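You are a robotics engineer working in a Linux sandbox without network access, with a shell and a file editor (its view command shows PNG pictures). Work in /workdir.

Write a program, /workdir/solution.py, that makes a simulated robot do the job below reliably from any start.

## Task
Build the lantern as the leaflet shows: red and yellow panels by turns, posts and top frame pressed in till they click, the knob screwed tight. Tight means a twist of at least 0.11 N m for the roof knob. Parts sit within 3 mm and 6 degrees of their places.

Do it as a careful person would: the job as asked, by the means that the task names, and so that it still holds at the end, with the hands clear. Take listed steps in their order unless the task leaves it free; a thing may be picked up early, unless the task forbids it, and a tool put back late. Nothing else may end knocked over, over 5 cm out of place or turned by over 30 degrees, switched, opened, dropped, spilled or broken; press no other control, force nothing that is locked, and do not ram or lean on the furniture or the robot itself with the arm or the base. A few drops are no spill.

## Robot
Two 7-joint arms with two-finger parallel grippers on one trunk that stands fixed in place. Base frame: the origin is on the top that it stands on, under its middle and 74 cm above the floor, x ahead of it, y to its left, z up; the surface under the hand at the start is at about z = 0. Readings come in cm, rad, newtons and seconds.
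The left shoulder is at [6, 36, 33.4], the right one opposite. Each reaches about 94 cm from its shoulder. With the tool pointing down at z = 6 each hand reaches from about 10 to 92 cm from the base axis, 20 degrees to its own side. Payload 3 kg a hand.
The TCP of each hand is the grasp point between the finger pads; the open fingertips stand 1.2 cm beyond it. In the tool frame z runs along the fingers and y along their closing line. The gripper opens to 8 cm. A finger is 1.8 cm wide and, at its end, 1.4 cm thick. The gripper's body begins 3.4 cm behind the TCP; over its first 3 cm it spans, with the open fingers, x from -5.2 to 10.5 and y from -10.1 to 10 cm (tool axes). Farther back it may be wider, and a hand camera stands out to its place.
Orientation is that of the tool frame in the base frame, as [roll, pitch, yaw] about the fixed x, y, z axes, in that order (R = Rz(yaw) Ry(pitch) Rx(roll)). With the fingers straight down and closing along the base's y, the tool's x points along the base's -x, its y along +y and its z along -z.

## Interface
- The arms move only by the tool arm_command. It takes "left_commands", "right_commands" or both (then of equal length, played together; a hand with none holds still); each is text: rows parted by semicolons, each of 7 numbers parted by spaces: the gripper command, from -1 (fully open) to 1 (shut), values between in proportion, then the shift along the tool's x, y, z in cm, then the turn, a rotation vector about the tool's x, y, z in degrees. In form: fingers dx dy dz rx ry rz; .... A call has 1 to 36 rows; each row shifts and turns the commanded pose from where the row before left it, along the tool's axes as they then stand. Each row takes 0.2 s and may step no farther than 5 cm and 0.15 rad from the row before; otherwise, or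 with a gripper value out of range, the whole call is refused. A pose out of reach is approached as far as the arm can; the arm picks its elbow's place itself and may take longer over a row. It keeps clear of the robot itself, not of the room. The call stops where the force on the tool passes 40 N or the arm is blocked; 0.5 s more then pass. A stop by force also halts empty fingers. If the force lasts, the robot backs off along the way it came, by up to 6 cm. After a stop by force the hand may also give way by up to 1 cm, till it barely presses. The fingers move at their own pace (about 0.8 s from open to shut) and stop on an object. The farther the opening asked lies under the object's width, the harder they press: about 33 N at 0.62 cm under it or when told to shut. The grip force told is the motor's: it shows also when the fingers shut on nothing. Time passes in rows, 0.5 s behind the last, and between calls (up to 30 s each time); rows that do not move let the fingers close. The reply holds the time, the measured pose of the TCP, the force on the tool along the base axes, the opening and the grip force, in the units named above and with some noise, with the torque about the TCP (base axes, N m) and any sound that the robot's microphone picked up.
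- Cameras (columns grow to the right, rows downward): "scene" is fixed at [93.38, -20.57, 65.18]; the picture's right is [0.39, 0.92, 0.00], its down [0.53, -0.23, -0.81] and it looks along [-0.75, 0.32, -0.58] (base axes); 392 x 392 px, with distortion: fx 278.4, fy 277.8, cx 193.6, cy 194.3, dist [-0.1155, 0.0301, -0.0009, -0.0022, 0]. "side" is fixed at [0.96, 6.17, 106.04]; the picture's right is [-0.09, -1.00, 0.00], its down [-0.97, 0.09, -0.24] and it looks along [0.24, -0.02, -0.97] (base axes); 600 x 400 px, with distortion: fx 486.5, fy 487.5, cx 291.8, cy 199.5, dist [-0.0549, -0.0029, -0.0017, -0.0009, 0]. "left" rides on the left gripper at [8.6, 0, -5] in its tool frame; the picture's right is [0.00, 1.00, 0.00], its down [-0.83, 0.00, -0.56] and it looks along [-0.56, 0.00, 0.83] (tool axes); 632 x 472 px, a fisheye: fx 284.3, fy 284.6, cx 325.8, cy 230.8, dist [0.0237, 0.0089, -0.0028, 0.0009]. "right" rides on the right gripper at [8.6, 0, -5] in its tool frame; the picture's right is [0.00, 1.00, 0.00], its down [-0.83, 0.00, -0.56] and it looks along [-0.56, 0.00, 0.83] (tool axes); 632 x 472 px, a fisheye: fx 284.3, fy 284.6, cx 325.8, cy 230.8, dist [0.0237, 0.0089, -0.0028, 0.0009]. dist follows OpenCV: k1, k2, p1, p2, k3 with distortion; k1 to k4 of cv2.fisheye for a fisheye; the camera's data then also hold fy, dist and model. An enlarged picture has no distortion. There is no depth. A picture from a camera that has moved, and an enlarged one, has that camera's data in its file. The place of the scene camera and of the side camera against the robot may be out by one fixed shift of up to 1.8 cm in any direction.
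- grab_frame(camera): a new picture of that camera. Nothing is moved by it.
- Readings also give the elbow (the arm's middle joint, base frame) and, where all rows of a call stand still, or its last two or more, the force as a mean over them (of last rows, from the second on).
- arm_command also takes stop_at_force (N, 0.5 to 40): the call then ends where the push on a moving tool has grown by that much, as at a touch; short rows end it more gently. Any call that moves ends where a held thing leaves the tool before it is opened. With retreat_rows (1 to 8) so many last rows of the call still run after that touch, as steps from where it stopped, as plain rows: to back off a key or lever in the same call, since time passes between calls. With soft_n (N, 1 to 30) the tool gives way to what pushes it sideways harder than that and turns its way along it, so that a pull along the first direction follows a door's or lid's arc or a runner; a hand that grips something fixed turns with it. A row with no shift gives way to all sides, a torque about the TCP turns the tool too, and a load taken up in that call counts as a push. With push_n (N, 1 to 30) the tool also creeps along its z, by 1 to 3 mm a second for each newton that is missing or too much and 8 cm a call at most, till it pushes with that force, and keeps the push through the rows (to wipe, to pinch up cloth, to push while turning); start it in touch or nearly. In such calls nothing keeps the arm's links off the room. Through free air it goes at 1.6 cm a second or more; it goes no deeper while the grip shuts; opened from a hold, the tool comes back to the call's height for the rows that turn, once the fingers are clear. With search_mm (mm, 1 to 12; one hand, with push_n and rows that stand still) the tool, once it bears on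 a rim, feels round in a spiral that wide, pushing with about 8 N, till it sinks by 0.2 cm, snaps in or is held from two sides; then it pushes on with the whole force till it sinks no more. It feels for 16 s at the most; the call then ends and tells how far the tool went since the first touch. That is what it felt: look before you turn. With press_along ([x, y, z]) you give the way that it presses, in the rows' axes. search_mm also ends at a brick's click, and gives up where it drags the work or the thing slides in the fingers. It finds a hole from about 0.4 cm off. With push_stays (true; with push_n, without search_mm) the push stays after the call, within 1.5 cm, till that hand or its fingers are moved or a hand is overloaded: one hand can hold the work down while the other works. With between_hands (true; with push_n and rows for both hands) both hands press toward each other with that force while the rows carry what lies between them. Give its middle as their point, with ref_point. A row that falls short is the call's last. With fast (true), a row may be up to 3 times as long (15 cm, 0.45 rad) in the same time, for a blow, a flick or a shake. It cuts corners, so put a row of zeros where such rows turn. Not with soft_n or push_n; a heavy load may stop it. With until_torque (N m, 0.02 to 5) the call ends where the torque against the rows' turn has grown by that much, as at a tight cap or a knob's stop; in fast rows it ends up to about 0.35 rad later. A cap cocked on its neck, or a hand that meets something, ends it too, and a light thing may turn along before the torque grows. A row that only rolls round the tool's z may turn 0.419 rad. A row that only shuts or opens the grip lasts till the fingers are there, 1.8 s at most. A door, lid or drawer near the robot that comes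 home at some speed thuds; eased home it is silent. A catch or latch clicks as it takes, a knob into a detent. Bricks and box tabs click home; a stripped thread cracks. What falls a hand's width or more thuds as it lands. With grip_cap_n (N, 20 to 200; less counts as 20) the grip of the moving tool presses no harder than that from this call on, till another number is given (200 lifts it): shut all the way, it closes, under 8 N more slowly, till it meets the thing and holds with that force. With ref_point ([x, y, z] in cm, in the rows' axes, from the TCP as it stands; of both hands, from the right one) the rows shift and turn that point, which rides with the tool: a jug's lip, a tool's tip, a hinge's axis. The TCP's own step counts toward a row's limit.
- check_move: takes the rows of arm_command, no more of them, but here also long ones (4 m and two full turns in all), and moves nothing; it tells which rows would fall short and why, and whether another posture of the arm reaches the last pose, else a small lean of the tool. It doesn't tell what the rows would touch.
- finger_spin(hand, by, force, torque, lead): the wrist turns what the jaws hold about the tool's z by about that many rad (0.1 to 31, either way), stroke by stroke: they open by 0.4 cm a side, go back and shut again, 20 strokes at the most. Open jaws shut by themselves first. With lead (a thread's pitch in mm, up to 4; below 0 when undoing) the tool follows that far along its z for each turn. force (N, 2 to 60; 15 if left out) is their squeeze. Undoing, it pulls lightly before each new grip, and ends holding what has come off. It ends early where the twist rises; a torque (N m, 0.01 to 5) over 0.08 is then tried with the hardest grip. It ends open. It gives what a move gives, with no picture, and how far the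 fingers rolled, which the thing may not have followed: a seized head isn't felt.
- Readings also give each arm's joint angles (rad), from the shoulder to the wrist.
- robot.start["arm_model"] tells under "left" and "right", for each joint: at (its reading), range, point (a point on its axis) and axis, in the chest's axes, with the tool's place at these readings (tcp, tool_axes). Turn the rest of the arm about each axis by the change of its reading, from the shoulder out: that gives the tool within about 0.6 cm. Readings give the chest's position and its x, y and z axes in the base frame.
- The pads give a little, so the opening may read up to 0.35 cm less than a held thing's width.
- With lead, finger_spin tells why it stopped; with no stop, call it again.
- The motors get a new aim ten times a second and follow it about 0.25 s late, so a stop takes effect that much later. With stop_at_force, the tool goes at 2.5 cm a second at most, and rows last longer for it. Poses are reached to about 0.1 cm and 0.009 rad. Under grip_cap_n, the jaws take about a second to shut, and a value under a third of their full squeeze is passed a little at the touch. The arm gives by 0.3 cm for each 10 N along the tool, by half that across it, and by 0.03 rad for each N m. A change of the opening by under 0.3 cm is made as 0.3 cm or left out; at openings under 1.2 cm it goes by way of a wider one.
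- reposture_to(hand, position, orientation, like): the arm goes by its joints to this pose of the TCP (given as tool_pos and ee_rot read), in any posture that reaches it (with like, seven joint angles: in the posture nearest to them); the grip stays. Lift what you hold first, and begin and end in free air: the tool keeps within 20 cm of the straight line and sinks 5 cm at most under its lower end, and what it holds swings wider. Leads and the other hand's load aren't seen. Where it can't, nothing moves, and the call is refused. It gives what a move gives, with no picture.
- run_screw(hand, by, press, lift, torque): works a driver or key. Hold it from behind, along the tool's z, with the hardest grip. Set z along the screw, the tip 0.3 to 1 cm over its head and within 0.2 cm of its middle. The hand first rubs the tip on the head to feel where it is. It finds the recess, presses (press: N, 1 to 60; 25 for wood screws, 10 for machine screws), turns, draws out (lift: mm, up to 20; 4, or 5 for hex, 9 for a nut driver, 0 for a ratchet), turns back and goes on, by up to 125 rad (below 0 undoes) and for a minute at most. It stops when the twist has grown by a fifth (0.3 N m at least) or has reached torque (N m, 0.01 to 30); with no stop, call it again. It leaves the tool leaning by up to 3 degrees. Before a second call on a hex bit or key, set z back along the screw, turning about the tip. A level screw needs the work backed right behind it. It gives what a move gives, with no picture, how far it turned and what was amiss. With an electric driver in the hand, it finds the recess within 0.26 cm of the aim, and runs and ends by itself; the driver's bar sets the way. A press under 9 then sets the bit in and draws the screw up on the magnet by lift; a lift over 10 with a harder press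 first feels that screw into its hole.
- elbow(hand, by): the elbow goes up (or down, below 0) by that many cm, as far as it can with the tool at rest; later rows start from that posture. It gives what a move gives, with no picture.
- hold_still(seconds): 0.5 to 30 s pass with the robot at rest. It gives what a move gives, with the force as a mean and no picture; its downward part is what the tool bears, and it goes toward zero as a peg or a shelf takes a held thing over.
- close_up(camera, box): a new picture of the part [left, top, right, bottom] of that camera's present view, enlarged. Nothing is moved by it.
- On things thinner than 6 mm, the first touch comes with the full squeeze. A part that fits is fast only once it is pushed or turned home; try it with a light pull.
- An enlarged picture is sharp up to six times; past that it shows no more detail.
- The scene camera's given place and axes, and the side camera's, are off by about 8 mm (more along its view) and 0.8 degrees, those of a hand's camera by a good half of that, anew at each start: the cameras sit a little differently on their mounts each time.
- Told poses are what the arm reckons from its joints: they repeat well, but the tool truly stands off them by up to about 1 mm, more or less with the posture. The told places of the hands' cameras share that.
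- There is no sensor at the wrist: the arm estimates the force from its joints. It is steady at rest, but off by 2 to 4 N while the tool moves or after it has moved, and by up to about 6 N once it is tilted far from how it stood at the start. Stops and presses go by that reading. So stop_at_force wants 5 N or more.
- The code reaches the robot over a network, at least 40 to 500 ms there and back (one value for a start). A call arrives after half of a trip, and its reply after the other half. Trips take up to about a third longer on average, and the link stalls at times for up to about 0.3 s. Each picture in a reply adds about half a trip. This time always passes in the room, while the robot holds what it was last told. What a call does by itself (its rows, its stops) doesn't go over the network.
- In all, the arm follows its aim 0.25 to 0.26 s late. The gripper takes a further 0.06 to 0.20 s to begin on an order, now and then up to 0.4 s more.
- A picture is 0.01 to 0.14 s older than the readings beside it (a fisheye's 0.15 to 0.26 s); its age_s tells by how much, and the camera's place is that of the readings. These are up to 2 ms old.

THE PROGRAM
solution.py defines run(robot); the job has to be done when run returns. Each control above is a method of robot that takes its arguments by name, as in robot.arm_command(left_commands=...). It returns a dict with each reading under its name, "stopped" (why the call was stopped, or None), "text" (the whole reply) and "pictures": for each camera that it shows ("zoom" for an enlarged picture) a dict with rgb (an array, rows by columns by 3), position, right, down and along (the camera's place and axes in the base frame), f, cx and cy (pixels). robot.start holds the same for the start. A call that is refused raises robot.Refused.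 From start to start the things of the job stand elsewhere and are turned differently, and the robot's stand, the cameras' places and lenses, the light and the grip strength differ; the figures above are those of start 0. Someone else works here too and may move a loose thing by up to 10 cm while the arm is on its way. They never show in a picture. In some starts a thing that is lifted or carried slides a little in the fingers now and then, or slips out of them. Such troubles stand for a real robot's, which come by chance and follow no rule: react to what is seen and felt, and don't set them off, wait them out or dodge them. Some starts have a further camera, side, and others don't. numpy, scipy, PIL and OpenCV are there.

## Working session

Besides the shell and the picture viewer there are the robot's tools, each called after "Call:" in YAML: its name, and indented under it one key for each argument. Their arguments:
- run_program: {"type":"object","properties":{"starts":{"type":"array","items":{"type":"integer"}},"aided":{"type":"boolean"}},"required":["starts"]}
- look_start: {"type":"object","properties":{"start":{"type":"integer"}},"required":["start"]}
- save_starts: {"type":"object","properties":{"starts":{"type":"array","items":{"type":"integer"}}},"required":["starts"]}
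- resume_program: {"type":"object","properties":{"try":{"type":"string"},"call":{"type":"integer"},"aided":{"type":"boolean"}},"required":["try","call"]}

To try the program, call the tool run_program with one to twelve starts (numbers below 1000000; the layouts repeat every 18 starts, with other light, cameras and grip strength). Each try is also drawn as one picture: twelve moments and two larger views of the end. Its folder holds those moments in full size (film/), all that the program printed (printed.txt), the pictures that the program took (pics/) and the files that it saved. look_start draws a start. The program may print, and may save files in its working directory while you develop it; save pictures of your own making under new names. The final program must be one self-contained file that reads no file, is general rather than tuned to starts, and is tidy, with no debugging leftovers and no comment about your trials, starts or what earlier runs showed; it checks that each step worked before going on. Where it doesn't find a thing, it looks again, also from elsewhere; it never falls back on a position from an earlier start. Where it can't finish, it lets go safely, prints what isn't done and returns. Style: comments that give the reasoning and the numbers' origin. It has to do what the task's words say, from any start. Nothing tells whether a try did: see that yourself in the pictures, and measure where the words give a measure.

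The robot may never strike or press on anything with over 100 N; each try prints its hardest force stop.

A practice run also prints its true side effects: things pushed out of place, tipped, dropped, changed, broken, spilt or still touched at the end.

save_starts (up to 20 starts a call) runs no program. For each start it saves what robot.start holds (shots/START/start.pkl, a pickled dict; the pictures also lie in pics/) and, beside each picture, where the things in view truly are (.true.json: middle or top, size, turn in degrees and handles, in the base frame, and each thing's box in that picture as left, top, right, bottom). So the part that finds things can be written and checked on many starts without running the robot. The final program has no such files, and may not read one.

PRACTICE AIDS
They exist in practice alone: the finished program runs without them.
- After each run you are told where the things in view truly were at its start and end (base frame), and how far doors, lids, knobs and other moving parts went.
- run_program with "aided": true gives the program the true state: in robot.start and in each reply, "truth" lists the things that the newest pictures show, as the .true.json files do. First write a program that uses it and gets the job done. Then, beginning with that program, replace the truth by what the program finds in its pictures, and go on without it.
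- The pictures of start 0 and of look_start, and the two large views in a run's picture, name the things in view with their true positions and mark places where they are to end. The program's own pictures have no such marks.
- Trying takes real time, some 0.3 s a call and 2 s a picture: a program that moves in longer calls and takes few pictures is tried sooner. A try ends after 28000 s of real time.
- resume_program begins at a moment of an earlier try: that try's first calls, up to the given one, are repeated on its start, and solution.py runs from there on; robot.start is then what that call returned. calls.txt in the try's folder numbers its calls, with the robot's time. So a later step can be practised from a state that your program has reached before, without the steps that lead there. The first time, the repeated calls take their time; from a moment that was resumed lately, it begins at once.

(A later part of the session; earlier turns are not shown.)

View /workdir/view/a.png

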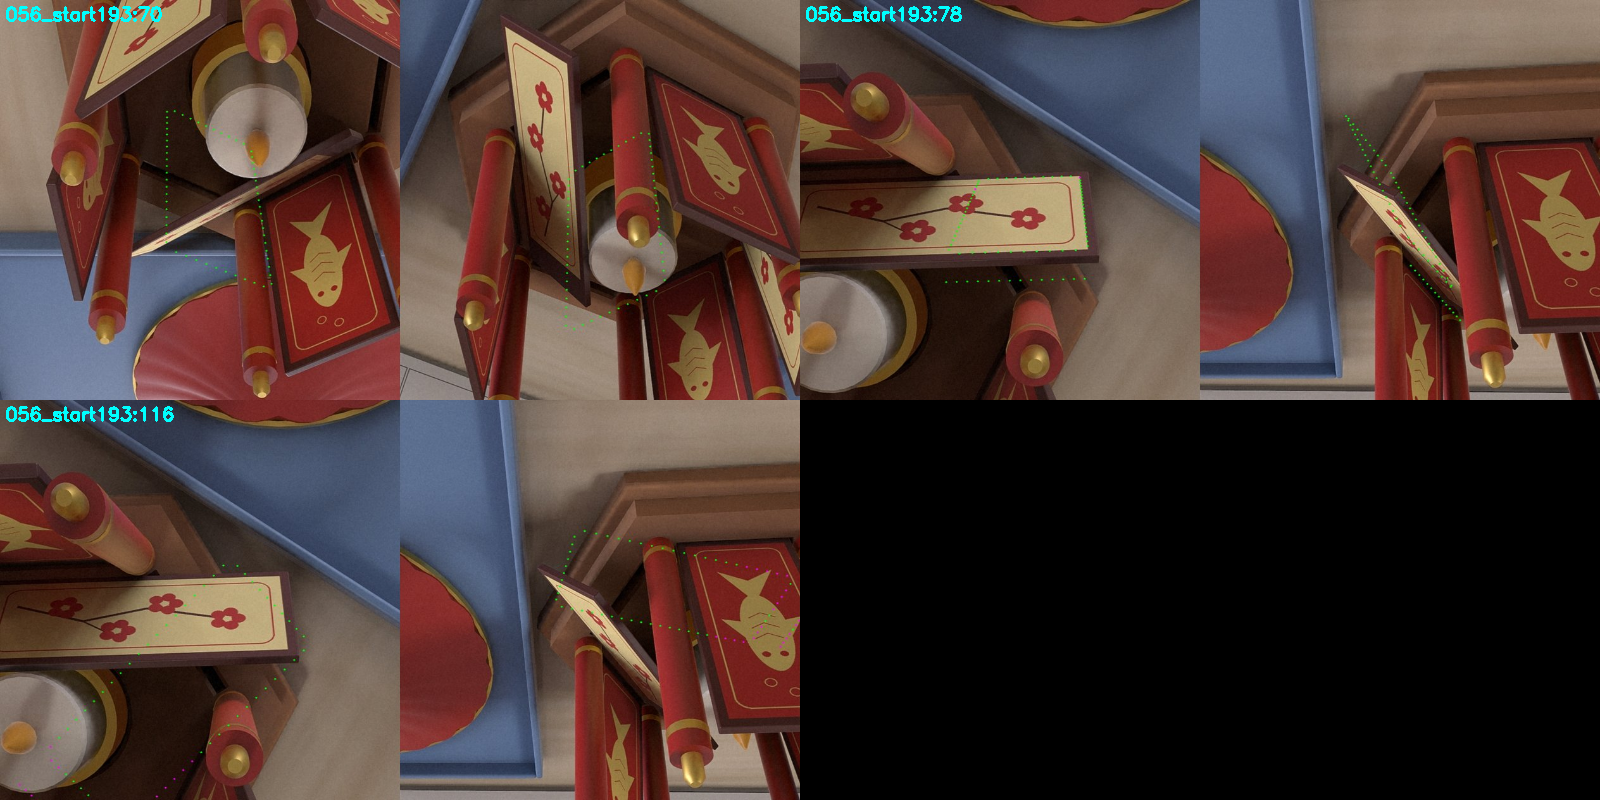

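```bash
cd /workdir; for r in runs/0[3-5]*; do [ -f $r/log.txt ] || continue; grep -q "slipped out" $r/log.txt || continue; echo "== $r: $(tail -1 $r/printed.txt | cut -c1-90)"; awk '/SETBACK.*slipped/{print; f=1; next} f&&/(perched|identify)/{l=$0} f&&/WAY|DRAG/{print "    " substr(l,1,110); f=0} END{if(f) print "   END " substr(l,1,110)}' $r/log.txt; done 2>/dev/null | head -120
```

```text
== runs/031_start50: Stopped, as the red panel couldn't be put in. Not put in: red panel, red panel, red panel,
 617 SETBACK the red panel slipped out
   END 
== runs/031_start52: Stopped, as the candle holder couldn't be put in. Not put in: candle holder, candle, post,
 132 SETBACK the candle holder slipped out
    
== runs/032_start52: The lantern is built.
 750 SETBACK the top frame slipped out
     766 identify top frame (42.38 21.17 0.59 T0.1 y31.3) 0.941 0.952 #67
== runs/032_start60: Stopped, as the knob couldn't be put in. Not put in: knob.
1113 SETBACK the knob slipped out
    1138 identify knob (23.05 24.44 2.56 t66.9 h-74 y109) 0.879 0.65 #100
2126 SETBACK the knob slipped out
   END 1138 identify knob (23.05 24.44 2.56 t66.9 h-74 y109) 0.879 0.65 #100
== runs/034_start40: Trying again: the post slipped out.
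 126 SETBACK the candle holder slipped out
     151 identify candle holder (35.67 -8.64 2.40 T0.3 y3.8) 0.726 0.653 #27
 244 SETBACK the candle slipped out
     264 identify candle (33.68 5.66 0.59 T0.2 y-17.0) 0.814 0.593 #38
 319 SETBACK the post slipped out
     341 identify post (55.23 -21.74 0.63 t89.8 h-25 y-25) 0.975 0.22 #53
== runs/034_start41: Stopped the red panel can't be found
 111 SETBACK the red panel slipped out
   END  360 identify red panel (41.28 15.56 0.82 t89.9 h91 y-141) 0.333 0.199 #89
== runs/034_start43: The lantern is built.
 116 SETBACK the candle holder slipped out
     133 identify candle holder (20.87 46.70 -0.08 T0.2 y-10.7) 0.923 0.799 #15
== runs/034_start44: Stopped, as the red panel can't be found. Not put in: red panel, red panel, yellow panel, 
 553 SETBACK the red panel slipped out
   END  577 identify red panel (34.05 25.06 0.81 t89.7 h-149 y-36) 0.219 0.065 #61
== runs/034_start51: Stopped the post doesn't go in
 120 SETBACK the post slipped out
     192 identify post (43.43 -30.43 1.11 T82.3 y77.9) 0.987 0.882 #29
== runs/035_start83: Stopped, as the yellow panel couldn't be put in. Not put in: yellow panel, yellow panel, t
 120 SETBACK the candle holder slipped out
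     137 identify candle holder (19.90 13.43 -0.08 T0.2 y-42.4) 0.89 0.675 #13
 855 SETBACK the yellow panel slipped out
   END 1085 identify yellow panel (37.47 27.88 1.77 t85.9 h64 y-89) 0.878 0.815 #209
== runs/035_start89: Stopped, as the red panel couldn't be put in. Not put in: red panel, yellow panel, yellow 
 703 SETBACK the red panel slipped out
     725 identify red panel (20.45 29.83 0.17 T39.5 y-88.5) 0.811 0.873 #66
== runs/036_start56: Trying again: the knob slipped out.
 376 SETBACK the red panel slipped out
     413 identify red panel (20.22 0.62 0.11 t90.0 h-118 y-81) 0.993 0.959 #48
 501 SETBACK the red panel slipped out
     523 identify red panel (21.16 -0.00 0.12 t90.0 h-111 y41) 0.916 0.934 #55
1035 SETBACK the top frame slipped out
    1048 identify top frame (37.01 16.97 1.17 T4.9 y170.1) 0.888 0.848 #103
1072 SETBACK the top frame slipped out
    1088 perched top frame (38.50 3.77 12.18 T2.2 y-149.1) 0.77 235
1162 SETBACK the roof slipped out
    1193 identify roof (41.39 -14.41 1.61 T0.3 y-82.6) 0.875 0.708 #123
1252 SETBACK the roof slipped out
    1288 identify roof (28.20 -12.83 1.31 T5.4 y-140.6) 0.875 0.849 #136
1564 SETBACK the knob slipped out
    1596 identify knob (35.66 13.79 0.58 T0.1 y-0.7) 0.929 0.946 #161
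== runs/036_start58: Trying again: the candle slipped out.
 112 SETBACK the candle holder slipped out
     128 identify candle holder (33.25 -6.95 -0.02 T0.1 y-4.2) 0.896 0.782 #13
 240 SETBACK the candle holder slipped out
     288 identify candle holder (45.80 -8.73 1.29 T1.3 y-154.5) 0.572 0.669 #62
 379 SETBACK the candle slipped out
     395 identify candle (27.84 5.06 2.39 t89.9 h-92 y88) 0.868 0.74 #69
 506 SETBACK the candle slipped out
     542 identify candle (32.85 -0.29 1.81 t90.0 h179 y-1) 0.817 0.918 #82
 582 SETBACK the candle slipped out
     600 perched candle (45.62 -8.80 1.46 T0.2 y-58.8) 1.0 81
== runs/036_start59: AttributeError: 'Blot' object has no attribute 'name'
  88 SETBACK the red panel slipped out
     104 identify red panel (38.75 8.73 2.26 t82.5 h1 y121) 0.953 0.957 #15
 159 SETBACK the yellow panel slipped out
     178 identify yellow panel (38.39 5.29 1.94 t93.9 h85 y27) 0.932 0.771 #22
 235 SETBACK the red panel slipped out
   END  492 identify red panel (34.84 17.04 1.96 t90.0 h-91 y-91) 0.865 0.96 #109
== runs/036_start69: TypeError: Value after * must be an iterable, not NoneType
 154 SETBACK the post slipped out
     168 identify post (44.03 -30.57 1.21 t90.0 h-64 y-64) 0.975 0.954 #11
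 227 SETBACK the post slipped out
     239 identify post (41.69 -20.71 3.34 t75.6 h-104 y-83) 0.987 0.91 #21
== runs/037_start107: The hands stay where they are: the right arm didn't get through.
 720 SETBACK the red panel slipped out
     742 identify red panel (24.97 29.17 2.45 t86.1 h41 y-180) 0.986 0.95 #61
1973 SETBACK the yellow panel slipped out
   END  742 identify red panel (24.97 29.17 2.45 t86.1 h41 y-180) 0.986 0.95 #61
== runs/037_start108: The lantern is built.
1824 SETBACK the knob slipped out
    1847 identify knob (15.70 -20.67 2.49 t65.6 h-108 y-57) 0.928 0.964 #173
== runs/038_start107: Trying again: the yellow panel slipped out.
 111 SETBACK the red panel slipped out
     137 identify red panel (35.33 25.83 1.48 t89.8 h-1 y179) 0.858 0.845 #15
 302 SETBACK the yellow panel slipped out
     320 identify red panel (35.00 25.52 0.72 t89.8 h0 y88) 0.932 0.959 #35
 499 SETBACK the red panel slipped out
     522 identify red panel (25.79 27.13 0.60 T34.4 y-83.5) 0.959 0.724 #50
 676 SETBACK the yellow panel slipped out
     694 identify yellow panel (33.10 44.64 0.06 t90.3 h-159 y130) 0.98 0.914 #67
== runs/038_start59: Trying again: the yellow panel slipped out.
 119 SETBACK the red panel slipped out
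     162 identify red panel (41.47 30.29 1.91 t81.0 h-106 y-2) 0.918 0.935 #35
 367 SETBACK the yellow panel slipped out
     385 identify yellow panel (48.47 27.92 2.44 t86.9 h84 y0) 0.926 0.914 #63
 578 SETBACK the red panel slipped out
     597 identify red panel (35.20 20.17 0.99 t95.5 h87 y58) 0.966 0.96 #78
 962 SETBACK the yellow panel slipped out
     978 identify yellow panel (42.36 28.54 2.60 t77.9 h-109 y-177) 0.899 0.938 #138
== runs/039_start115: The lantern is built.
 931 SETBACK the top frame slipped out
     945 identify top frame (39.77 16.20 0.59 T0.1 y23.5) 0.935 0.944 #85
1041 SETBACK the roof slipped out
    1060 identify roof (36.34 -27.47 0.60 T0.4 y-0.4) 0.913 0.815 #94
== runs/039_start125: The lantern is built.
 973 SETBACK the top frame slipped out
     988 identify top frame (34.42 12.79 1.15 T4.6 y173.0) 0.943 0.942 #82
1256 SETBACK the knob slipped out
    1271 identify knob (45.26 -52.55 1.74 t68.8 h55 y49) 0.93 0.936 #106
== runs/047_start161: The lantern is built.
 356 SETBACK the post slipped out
     373 identify post (37.18 -16.20 0.40 T70.8 y-164.0) 0.928 0.88 #48
== runs/048_start147: The lantern is built.
 293 SETBACK the post slipped out
```

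```bash
cd /workdir; wc -l src/*; cat src/6_planner.py
```

```text
    62 src/0_dev.txt
   122 src/1_geometry.py
   257 src/2_vision.py
   341 src/3_kinds.py
   325 src/4_finding.py
   296 src/5_arm.py
   605 src/6_planner.py
   759 src/7_job.py
  2767 total

# ------------------------------------------------------------------------------------------------
# Choosing arms, grips and routes
# ------------------------------------------------------------------------------------------------

class Unfinished(Exception):
    """The job can't go on."""


class Setback(Exception):
    """A step went wrong, and is to be tried again after a new look."""


# One way to move a part: the arm, the tool's pose at the pick, the part's pose in the tool frame,
# the part's width and the jaws' opening, the part's pose at the goal, and its seat on the base
# (None if it is only set down).
Way = namedtuple("Way", "arm tool hold width opening goal seat", defaults=(None, None))

LOOK_DISTANCE = 7.0     # a part is measured from this far before its grip
RUN_UP = 10.0           # from this far back along its fingers, a hand that nudges a panel can rise past the roof
FINGER_ROOM = 0.6       # beside the part, for each open finger
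CRUISE = 26.0           # at this height a held post passes over the standing ones, and the fingers over the knob


def in_the_open(pose):
    """Whether the hand is clear of the pedestals however it turns."""
    return pose[0, 3] > 28 or abs(pose[1, 3]) > 62


def crowding(gap, least, ample):
    """A cost that is 0 with an ample gap, rises to 3 at the least allowed, and is infinite below."""
    return np.where(gap < least, np.inf, 3 * np.clip((ample - gap) / (ample - least), 0, 1) ** 2)


def unlikeness(one, other):
    """How far two tool poses are apart, in rad and dm."""
    return length(step_between(one, other) * [0.1, 0.1, 0.1, 1, 1, 1])


def squared(pose):
    """A lying round part's pose, spun about its own axis till its y is level."""
    if abs(pose[2, 2]) > 0.9:
        return pose
    level = unit(np.cross(UP, pose[:3, 2]))
    out = pose.copy()
    out[:3, :2] = np.c_[np.cross(level, pose[:3, 2]), level]
    return out


class Planner:
    def __init__(self, arms, table):
        self.arms, self.table = arms, table
        self.busy = set(arms)       # the arms that aren't parked

    def obstacles(self, *without):
        """Things that have been seen only from afar may stand 0.5 cm off."""
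        return np.vstack([MAST, self.table.racks] + [thing.spheres + [0, 0, 0, 0.5 * (not thing.known)]
                                                     for thing in self.table.things if thing not in without])

    def costs(self, arm, tools, width, obstacles):
        """How awkward each tool pose is; infinite where it can't be taken."""
        costs = np.full(len(tools), np.inf)
        keep = np.flatnonzero((tools[:, 2, 2] < 0.1)
                              & (lowest(tools, width) > self.table.floor(tools[:, :3, 3]) - 0.03))
        if not len(keep):
            return costs
        strain, _, links = arm.postures(tools[keep])
        # The robot keeps its wrists about 18 cm from its pedestals' axes.
        clear = cdist(links[:, :3].reshape(-1, 3), PEDESTALS[:, :3]).reshape(len(keep), -1).min(1)
        strain += 3 * np.clip((23 - clear) / 6, 0, 1.6) ** 2
        strain += crowding(pedestal_room(tools[keep]), -0.2, 2.5)
        strain += crowding(hand_gaps(tools[keep], width, PEDESTALS), 0.3, 1.5)
        strain += 0.04 * np.maximum(0, length(tools[keep, :2, 3] - arm.shoulder[:2]) - 45)
        keep, links, strain = (values[np.isfinite(strain)] for values in (keep, links, strain))
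        if not len(keep):
            return costs
        tall = obstacles[obstacles[:, 2] > 4]
        room = (cdist(links.reshape(-1, 3), tall[:, :3]) - tall[:, 3]).min(1).reshape(len(keep), -1)
        room = np.minimum(room, links[..., 2] - 1.5).min(1) - 6.0       # the links' radius
        lean = np.arccos(np.clip(-tools[keep, 2, 2], -1, 1))
        costs[keep] = (strain + 1.0 * lean ** 2 + 1.0 * lean + crowding(room, 0.0, 5.0)
                       + crowding(hand_gaps(tools[keep], width, obstacles), 0.15, 1.3))
        return costs

    # ---- routes. A load is a (thing, way) pair, or None for an empty hand.

    def room_along(self, poses, load):
        """The least gap on a path for the hand and for its load."""
        poses = subdivided(poses, 3, 10)
        thing, way = load or (None, None)
        obstacles = np.vstack([self.obstacles(thing), PEDESTALS])
        gaps = [hand_gaps(poses, way.width if load else OPEN, obstacles).min(), pedestal_room(poses).min() + 2]
        if load:
            gaps += [sphere_gap(moved_balls(pose @ way.hold, thing.kind.spheres), obstacles) for pose in poses]
        return min(gaps)

    def ways_out(self, arm, pose, height, load=None):
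        """Paths from the pose up and out into the open, where the hand is free to turn; the
        roomiest first. Beside a pedestal the hand may have to rise only a little, or to back off
        along its fingers, so as to pass under the shoulder. And a wrist that rises past its own
        shoulder folds the elbow up to its stop, unless the flange keeps 33 cm from it."""
        paths, flange = [], -20.7 * pose[:3, 2]
        for rise, back in ((height, 0), (11, 0), (3, 9), (7, 0), (3, 0), (3, 4), (0, 4), (0, 0))[:6 if load else 8]:
            lifted = raised(pose, np.clip(height - pose[2, 3], 0, rise))
            clear = lifted @ shift(0, 0, -back)
            x, y, z = clear[:3, 3]
            y = arm.side * np.clip(arm.side * y, -18, 66)
            unfolded = arm.shoulder[0] - flange[0] + np.sqrt(max(0, 33 ** 2 - (y + flange[1] - arm.shoulder[1]) ** 2))
            outside = clear.copy()
            outside[:3, 3] = min(52, max(x, 32, unfolded * (height >= CRUISE))), y, max(z, height)
            paths.append([lifted, clear, outside] if back else [lifted, outside])
            if height < CRUISE or in_the_open(pose) and x > unfolded - 3:
                return paths
        rooms = np.array([min(3.0, self.room_along(path, load)) for path in paths])
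        return [paths[k] for k in np.argsort(-rooms, kind="stable")[:5] if rooms[k] > min(0.8, rooms.max() - 0.1)]

    def routes(self, arm, start, goal, load=None):
        """Yields routes at the least height that keeps clear of everything on the way across."""
        roll = arm.reading("joint angles")[6] if np.allclose(start, arm.pose) else None

        def through(out, back):
            return [*out, *arm.swing(out[-1], back[-1], roll), *back[-2::-1], goal]

        if load:
            # It is carried low where there is room, so that it doesn't fall far if it slips out.
            thing, way = load
            hang = max(end[2, 3] - apply(end @ way.hold, thing.kind.spheres[:, :3])[:, 2].min()
                       for end in (start, goal))
            for height in (height for height in (hang + 6.5, hang + 11.5) if height < CRUISE):
                path = through(*(self.ways_out(arm, end, height, load)[0] for end in (start, goal)))
                if self.room_along(path[:-1], load) > 1.5 and np.isfinite(
                        self.costs(arm, subdivided(path[:-1], 6, 20), way.width, self.obstacles(thing))).all():
                    yield path
                    break
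        for height in (CRUISE, 32, 40):
            outs, backs = (self.ways_out(arm, end, height, load) for end in (start, goal))
            if self.room_along([outs[0][-1], *arm.swing(outs[0][-1], backs[0][-1], roll)], load) > 2.0:
                break
        for i, j in sorted(np.ndindex(len(outs), len(backs)), key=sum)[:8]:
            yield through(outs[i], backs[j])

    def route(self, arm, goal, load=None):
        """The first route from where the arm stands that the robot confirms, or None."""
        return next((path for path in self.routes(arm, arm.pose, goal, load) if arm.reaches(path)), None)

    def withdraw(self, arm, height=CRUISE, load=None):
        """Takes the hand up into the open; if no other way is free, then back the way it came."""
        for _ in range(4):
            outs = self.ways_out(arm, arm.pose, height, load)
            if arm.way_back and length(arm.way_back[0][:3, 3] - arm.pose[:3, 3]) < 10:
                outs.append(arm.way_back)
            out = next((out for out in outs if arm.reaches(out)), None)
            if out and not arm.follow(out) or not self.work_loose(arm, load):
                return

    def work_loose(self, arm, load):
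        """For an arm that is caught between its own limits: of the short moves in all directions,
        makes the one that gains the most room from the shoulders. Returns whether there was one."""
        def freedom(path):
            points = apply(path[-1], np.outer([0, -20.7], UP))
            return np.hypot(points[:, 0] - 6, np.abs(points[:, 1]) - 36).sum() + 0.5 * points[0, 2]

        start = arm.pose
        paths = [[raised(start, rise), shift(*step) @ raised(start, rise)] for rise in (0, 2.5)
                 for step in np.vstack([circle(size, slope * size, 8) for size in (4, 9) for slope in (-0.5, 0, 0.6)])]
        least, low = min(0.5, self.room_along([start, start], load) - 0.1), min(start[2, 3] - 0.1, 12)
        for path in sorted(paths, key=freedom, reverse=True)[:60]:
            if path[-1][2, 3] > low and self.room_along(path, load) > least and arm.reaches(path):
                note("LOOSE", arm.name, describe(start), describe(path[-1]))  #DEV
                arm.follow(path, stop_at_force=12)
                return True
        return False

    def untwist(self, arm, load=None):
        """Brings a wandered elbow back up. That swings the hand, so it is done high over the table."""
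        self.withdraw(arm, 40, load)
        if arm.pose[2, 3] > 37:
            pose = arm.pose if load else downward(heading(arm.pose[:3, 3] - arm.shoulder))
            pose[:3, 3] = 42, arm.pose[1, 3], 40
            arm.reposture(pose)
        note("UNTWIST", arm.name, describe(arm.pose), arm.reading("joint angles"))  #DEV

    def park(self, arm):
        """Swings the arm out to its own side, where it leaves the whole table to the other."""
        place = shift(14, 76 * arm.side, 38) @ downward(80 * arm.side)
        self.withdraw(arm, 38)
        if arm.pose[2, 3] > 35:
            arm.reposture(place)
        if not arm.is_at(place):
            self.travel(arm, place)
        self.busy.remove(arm)

    def use(self, arm):
        """Parks the other arm, and draws this one out of a tight place. Arms with a load stay."""
        for other in self.arms:
            if other is not arm and other in self.busy and not other.shut:
                self.park(other)
        if arm in self.busy and not arm.shut:
            if not in_the_open(arm.pose):
                self.withdraw(arm)
            if arm.twisted:
                note("twisted", arm.reading("joint angles"))  #DEV
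                self.untwist(arm)

    def travel(self, arm, goal, load=None):
        path = self.route(arm, goal, load)
        stopped = arm.follow(path) if path else "out of reach"
        if stopped == "out of reach":
            note("REPOSTURE", arm.link.readings["text"][:200])  #DEV
            self.untwist(arm, load)
            path = self.route(arm, goal, load)
            stopped = arm.follow(path) if path else stopped
        note("travel", arm.name, describe(goal), step_between(arm.pose, goal), stopped, "via z%.0f" % max(p[2, 3] for p in path or [goal]))  #DEV
        if stopped or not arm.is_at(goal):
            raise Setback(f"the {arm.name} arm didn't get through")
        outside = [k for k, pose in enumerate(path) if in_the_open(pose)]
        arm.way_back = [] if in_the_open(goal) else path[max(outside, default=0):][::-1]

    def go(self, arm, goal):
        self.use(arm)
        self.busy.add(arm)
        self.travel(arm, goal)

    def aside(self, arm, tool, step, held=None):
        """The tool pose moved by the level part of the step or by its opposite, whichever is easier."""
        sides = np.array([shift(*way * length(step) * unit(step * [1, 1, 0])) @ tool for way in (-1, 1)])
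        costs = self.costs(arm, sides, OPEN, self.obstacles(held))
        return sides[np.argmin(np.minimum(costs, 50) + 0.02 * length(sides[:, :3, 3] - arm.shoulder))]

    def lookout(self, thing, way):
        """Where the hand stands to measure the thing: straight before its grip, or beside that
        place if the thing is edge-on or hidden from there."""
        look = backed(way.tool, LOOK_DISTANCE)
        eye = (look @ way.arm.camera)[:3, 3]
        if thing.kind.facing(thing.pose, eye) < 0.5:
            return self.aside(way.arm, look, 5 * thing.pose[:3, 1])
        if hidden(eye, thing.spheres[:, :3], self.table.spheres(thing) + [0, 0, 0, 0.1]).mean() > 0.8:
            return self.aside(way.arm, look, 8 * look[:3, 1])
        return look

    def overlooking(self, arm, tool, rise):
        """A leaning hand's camera looks past what lies under it. So that hand rises, to lift its
        load over the posts, and stands back till the lantern is well within its picture."""
        for back in range(0, 21, 3):
            pose = shift(*(rise * (back > 0) * UP - back * unit(tool[:3, 2] * [1, 1, 0]))) @ tool
            x, _, z = (inverse(pose) @ self.table.lantern.pose)[:3, 3] - arm.camera[:3, 3]
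            if tool[2, 2] < -0.9 or 3 < np.degrees(np.arctan2(-x, z)) < 55:
                break
        return pose

    def first_reachable(self, options, run_up=0.0):
        """Goes to the cheapest of (cost, arm, tool pose) that the robot can reach, or to so far
        before it. Poses like a refused one are passed over. Returns the arm and the pose."""
        refused = []
        for cost, arm, tool in sorted(options, key=lambda option: option[0]):
            if not np.isfinite(cost) or len(refused) == 16:
                break
            if all(other is not arm or unlikeness(tool, pose) > 0.3 for other, pose in refused):
                self.use(arm)
                before = tool @ shift(0, 0, -run_up)
                if any(arm.reaches([*path, tool, before]) for path in self.routes(arm, arm.pose, before)):
                    note("FIRST", round(cost, 1), len(refused), arm.name, describe(tool))  #DEV
                    self.go(arm, before)
                    return arm, tool
                note(" first?", round(cost, 1), arm.name, describe(tool), arm.link.readings["text"][:170])  #DEV
                refused.append((arm, tool))
        raise Setback("no hand gets there")

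    def go_and_see(self, thing, earlier=(), holder=None):
        """Brings a hand camera to where it sees the thing freely, from another side than the earlier
        views, and returns its arm. If one arm holds the thing, the other looks from its own side."""
        sight = unit(np.array([-0.35, 0.0, 1.0]))       # in the tool frame; it passes the fingers
        near = (24 if holder else 16) + np.ptp(thing.spheres[:, :3], axis=0).max()
< truncated lines 284-390 >
... in self.arms:
                costs = np.full(len(tools), np.inf)
                costs[fits] = self.costs(arm, tools[fits], opening, obstacles) + on_the_way
                costs += grip.cost + 5 * lift + 5 * slant + abs(slew) / 12 + 0.3 * (arm not in self.busy)
                for row in np.arange(len(tools)).reshape(len(tilts), -1):
                    found += [(costs[k], Way(arm, tools[k], inverse(tools[k]) @ turned, grip.width, opening))
                              for k in row[np.argsort(costs[row])[:4]] if np.isfinite(costs[k])]
        return found

    def goals(self, thing, seats):
        """Where the thing may go: groups of (cost, pose, seat), the cheapest first in each.
        Setting it down for a new grip costs extra."""
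        kind, extra = thing.kind, 6.0 + 6 * thing.set_down
        spots = self.free_spots(thing) if kind.small else []
        upright = self.stand_goals(thing) if kind in self.table.stands else self.upright_goals(thing, spots)
        # A panel is laid down again only once it can then be stood up.
        lying = [] if seats and self.at_rack_end(thing) else self.lying_goals(thing, spots)
        groups = [[(extra + cost, pose, None) for cost, pose in sorted(group, key=lambda goal: goal[0])]
                  for group in (upright, lying)]
        return [group for group in ([(0.0, self.table.lantern.pose @ seat, seat) for seat in seats], *groups) if group]

    def at_rack_end(self, thing):
        """A panel that lies flat is stood up by a hand that leans far, and that has room only at
        the rack's far end. Returns what stands there, if the thing is such a panel."""
        if isinstance(thing.kind, Panel) and not self.table.racked(thing):
            end = max(self.table.stands[thing.kind], key=lambda stand: stand[0, 3])
            return next((other for other in self.table.things if self.table.racked(other)
                         and length(other.pose[:3, 3] - end[:3, 3]) < 1.2), None)
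        return None

    def stand_goals(self, thing):
        """The rack's free places. Those farthest from the robot leave the most grips open."""
        stands, others = sorted(self.table.stands[thing.kind], key=lambda stand: -stand[0, 3]), self.table.spheres()
        panels = self.table.of(RED) + self.table.of(YELLOW)
        if self.table.racked(thing) and any(panel.pose[2, 2] < 0.9 for panel in panels):
            del stands[0]       # kept for the fallen panel
        free = [stand for stand in stands if sphere_gap(moved_balls(stand, thing.kind.spheres), others) > 0.3]
        return [(0.7 * k, stand) for k, stand in enumerate(free)]

    def upright_goals(self, thing, spots):
        """Standing it on a free spot is of use if it doesn't stand now, or stands elsewhere. The
        knob rights itself from 20 degrees, as it would tip only from 33."""
        leans = [(0, 0)] + [(lean, yaw) for lean in (10, 20) for yaw in ALL_ROUND if thing.kind is KNOB]
        return [(lean / 10, shift(*spot + 0.86 * np.sin(np.radians(lean)) * UP) @ turn("z", yaw) @ turn("y", lean))
                for spot in spots if thing.pose[2, 2] < 0.9 or length((spot - thing.middle)[:2]) > 10
                for lean, yaw in leans]

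    def lying_goals(self, thing, spots):
        """What is upside down has to lie first; anything else is laid down only as a last resort.
        It is laid so that a hand that leans over its top end by 45 degrees can take it up again."""
        kind, rise = thing.kind, thing.pose[2, 2]
        if rise > 0.9 and kind not in self.table.stands:
            return []
        poses = [shift(*spot) @ turn("z", yaw) @ kind.centred(rest)
                 for spot in spots for yaw in range(0, 360, 30) for rest in kind.rests[1:]]
        poses = [pose for pose in poses
                 if length(pose[:3, 3] - thing.pose[:3, 3]) > 4 or pose[:3, 2] @ thing.pose[:3, 2] < 0.7]
        if not poses:
            return []
        floors = self.table.floor(np.array(poses)[:, :3, 3])
        tools = np.array([shift(*(pose @ kind.grips[0].frame)[:2, 3], max(pose[2, 3], floor + 1.6))
                          @ downward(heading(pose[:3, 2]), 45) for pose, floor in zip(poses, floors)])
        obstacles, rack = self.obstacles(thing), self.table.stands.get(kind)
        costs = np.min([self.costs(arm, tools, 5.6, obstacles) for arm in self.arms
                        if not rack or arm.side * rack[0][1, 3] > 0], axis=0)       # the one that reaches the rack
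        costs += 4 if rise < -0.5 else 10 + 8 * max(rise, 0)
        return [(cost, pose) for cost, pose in zip(costs, poses)
                if np.isfinite(cost) and sphere_gap(moved_balls(pose, kind.spheres), obstacles) > 1]

    def free_spots(self, thing):
        """The roomiest flat spot before each arm and between the two, not so near to an arm that
        its elbow would have to fold."""
        spots = self.table.spots((16, 47), (-54, 55), 3)
        spots = spots[length(np.abs(spots[:, :2]) - self.arms[0].shoulder[:2]) > 30]
        obstacles = self.obstacles(thing)
        room = cdist(spots[:, :2], obstacles[:, :2]) - obstacles[:, 3]
        merit = np.minimum(room.min(1), 7) + 0.3 * np.minimum(room[:, obstacles[:, 2] > 3].min(1), 20)
        merit -= 0.05 * length(np.abs(spots[:, :2]) - (40, 25))
        best = [np.argmax(np.where(np.abs(spots[:, 1] - y) <= 18, merit, -np.inf)) for y in (-36, 0, 36)]
        return [spots[k] for k in best if room[k].min() > 4]

    def places(self, thing, way, goals):
        """The way completed by each of the best goals of a group, with their costs."""
        kind, options = thing.kind, []
        spins = np.array([turn("z", spin) for spin in range(0, 360, kind.period or 15)])
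        for cost, pose, seat in goals:
            # The jaws have to open level, or one of them would shove the part.
            slant = np.abs((pose @ spins @ inverse(way.hold))[:, 2, 1])
            level = slant < min(0.2, slant.min() + 0.03)
            options += [(cost, pose @ spin, None if seat is None else seat @ spin) for spin in spins[level]]
        if not options:
            return []
        poses = np.array([pose for _, pose, _ in options])
        tools = poses @ inverse(way.hold)
        # The fingertips have to stay above the top. A part that is laid down may fall the last bit.
        lift = np.maximum(0, 0.1 + self.table.floor(tools[:, :3, 3]) - lowest(tools, way.width))
        poses[:, 2, 3] += lift
        opening = max(1.4, way.width + 2 * FINGER_ROOM)
        costs = self.costs(way.arm, poses @ inverse(way.hold), opening, self.obstacles(thing))
        costs += [cost for cost, _, _ in options] + np.where(lift > 1.1 * (poses[:, 2, 2] < 0.5), np.inf, 3 * lift)
        if kind is KNOB and options[0][2] is not None:
            costs[tools[:, 2, 2] > -0.996] = np.inf       # it is screwed on by turning about the tool's axis
        return [(costs[k], way._replace(goal=poses[k], seat=options[k][2]))
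                for k in np.argsort(costs)[:4] if np.isfinite(costs[k])]

    def approach(self, thing, way):
        """A path to the way's pick that the robot confirms, or None."""
        self.use(way.arm)
        paths = (path + [backed(way.tool, LOOK_DISTANCE), way.tool]
                 for path in self.routes(way.arm, way.arm.pose, self.lookout(thing, way)))
        return next((path for path in paths if way.arm.reaches(path)), None)

    def delivers(self, thing, way, approach):
        """Whether the robot can go on from the end of the approach to the way's goal."""
        tool = way.goal @ inverse(way.hold)
        paths = self.routes(way.arm, approach[-1], raised(tool, thing.kind.fitting.hover), (thing, way))
        return any(way.arm.reaches([*approach, *path, tool]) for path in paths)

    def choose(self, thing, seats):
        """The cheapest way to move the thing that the robot confirms, or None. Goals are worked out
        only for the picks that come to the front of the queue."""
        groups, order = self.goals(thing, seats), itertools.count()
        queue = [(cost + goals[0][0], next(order), 0, way, goals)
                 for cost, way in self.picks(thing) for goals in groups]
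        heapq.heapify(queue)
        refused = []        # tool poses that the robot can't reach; those like them are put off
        while queue and len(refused) < 40:
            cost, _, delay, way, goals = heapq.heappop(queue)
            arm, ends = way.arm, [way.tool] + ([] if way.goal is None else [way.goal @ inverse(way.hold)])
            apart = [unlikeness(end, pose)
                     for other, pose in refused + 3 * thing.failed if other is arm for end in ends]
            doubt = 0.7 * sum(gap < 0.45 for gap in apart)
            if min(apart, default=1) < 1e-6:
                continue
            if doubt > delay:
                heapq.heappush(queue, (cost + doubt - delay, next(order), doubt, way, goals))
            elif way.goal is None:
                for extra, whole in self.places(thing, way, goals):
                    heapq.heappush(queue, (cost - goals[0][0] + extra, next(order), delay, whole, None))
            else:
                approach = self.approach(thing, way)
                if approach and self.delivers(thing, way, approach):
                    note("WAY", round(cost, 1), arm.name, describe(way.tool), "->", describe(ends[1]), way.seat is not None, way.width)  #DEV
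                    return way
                note(" way?", round(cost, 1), arm.name, describe(way.tool), "->", describe(ends[1]), bool(approach), arm.link.readings["text"][:170])  #DEV
                refused.append((arm, ends[bool(approach)]))
        return None

    def in_the_way(self, thing):
        """A small part that has to move before the thing can, or None."""
        others = [other for other in self.table.things if other is not thing and other.kind.small]
        options = []
        for cost, way in sorted(self.picks(thing, *others), key=lambda option: option[0])[:80]:
            path = np.array([backed(way.tool, distance) for distance in (0, 3.5, LOOK_DISTANCE)])
            blocking = [other for other in others if hand_gaps(path, way.opening, other.spheres).min() < 0.7]
            if blocking:
                options.append((cost + 5 * len(blocking), way, blocking))
        for _, way, blocking in sorted(options, key=lambda option: option[0])[:20]:
            if self.approach(thing, way):
                return min(blocking, key=lambda other: length(other.middle - thing.middle))
        return None

    def drag_steps(self, thing):
        """Level steps for a fallen part, the best first, with their costs: for what the part would
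        run into, and for how hard it would be to take where it ends, however it has turned by then."""
        steps = np.vstack([circle(distance, 0, 16) for distance in (4, 7, 11, 15)])
        obstacles, along = self.obstacles(thing), heading(thing.pose[:3, 2])
        ends = (thing.middle + steps) * [1, 1, 0]
        ends[:, 2] = self.table.floor(ends) + 1.6
        tools = np.array([shift(*end) @ downward(along + swing + flip, pitch) for end in ends
                          for swing in (-25, 25) for flip in (0, 180) for pitch in (0, 45)])
        grips = np.min([self.costs(arm, tools, 5.6, obstacles) for arm in self.arms], axis=0)
        costs = np.minimum(grips.reshape(len(steps), 2, -1).min(2), 10).mean(1) + 0.15 * length(steps)
        near = np.vstack([obstacles, PEDESTALS])
        near = near[length(near[:, :3] - thing.middle) < 32]
        touch = min(0, sphere_gap(thing.spheres, near))
        for k, step in enumerate(steps):
            gaps = [sphere_gap(thing.spheres + np.r_[part * step, 0], near)
                    for part in np.linspace(0, 1, 1 + int(length(step)))[1:]]
            costs[k] += 2 * np.maximum(0, touch - np.array(gaps)).sum() ** 0.5
        costs += thing.stuck * RANDOM.random(len(steps))        # so that what failed isn't just repeated
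        return [(costs[k], steps[k]) for k in np.argsort(costs)[:10]]

    def choose_drag(self, thing):
        """The arm, the tool's pose on the thing and the step by which to drag it, or None."""
        # The fingertips go on its middle line, as they would tip it and slide off at an edge.
        spheres, points = thing.spheres, apply(thing.pose, np.outer([0.35, 0.7, 1, 1.3, 1.65], thing.kind.middle))
        for point in points:
            point[2] = spheres[length(spheres[:, :2] - point[:2]) < 1.0, 2:].sum(1).max(initial=point[2])
        tools = np.array([shift(*point) @ downward(yaw, pitch) @ shift(0.9 * np.sign(pitch), 0, -1.2)
                          for point in points for yaw in range(0, 360, 15) for pitch in (0, 25, 45, 60)])
        obstacles = self.obstacles(thing)
        free = hand_gaps(np.array([backed(tool, LOOK_DISTANCE) for tool in tools]), OPEN, obstacles) > 0.3
        tools = tools[free & (hand_gaps(shift(0, 0, 2) @ tools, 0, thing.spheres) > 0.2)]
        options, steps = [], self.drag_steps(thing)
        for arm in self.arms:
            costs = self.costs(arm, tools, 0, obstacles)
            best = [k for k in np.argsort(costs)[:60] if np.isfinite(costs[k])]
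            for cost, step in steps if best else ():
                later = np.max([self.costs(arm, shift(*part * step) @ tools[best], 0, obstacles)
                                for part in (0.25, 0.5, 0.75, 1)], axis=0)
                # Taken by its leading end, it trails behind the fingers.
                lead = (apply(tools[best], 1.2 * UP[None])[:, 0] - thing.middle) @ unit(step)
                totals = cost + 0.5 * np.maximum(costs[best], later) + 0.3 * np.abs(lead - 2)
                options += [(totals[k], arm, tools[best[k]], step) for k in np.argsort(totals)[:3]]
        for cost, arm, tool, step in sorted(options, key=lambda option: option[0])[:20]:
            self.use(arm)
            end = shift(*step) @ tool
            if np.isfinite(cost) and any(arm.reaches([*path, tool, end, backed(end, LOOK_DISTANCE)])
                                         for path in self.routes(arm, arm.pose, backed(tool, LOOK_DISTANCE))):
                note("DRAG", round(cost, 1), arm.name, describe(tool), step)  #DEV
                return arm, tool, step
        return None

    def still_fits(self, thing, way):
        """Whether the hand has room at the goal with the hold as it has turned out."""
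        tool = way.goal @ inverse(way.hold)
        return np.isfinite(self.costs(way.arm, tool[None], way.width + 0.4, self.obstacles(thing))[0])

    def choose_again(self, thing, way, seats):
        """A new goal for a thing that has shifted in the fingers."""
        options = [option for goals in self.goals(thing, seats) for option in self.places(thing, way, goals)]
        for _, whole in sorted(options, key=lambda option: option[0]):
            if self.delivers(thing, whole, [way.arm.pose]):
                return whole
        return None
```

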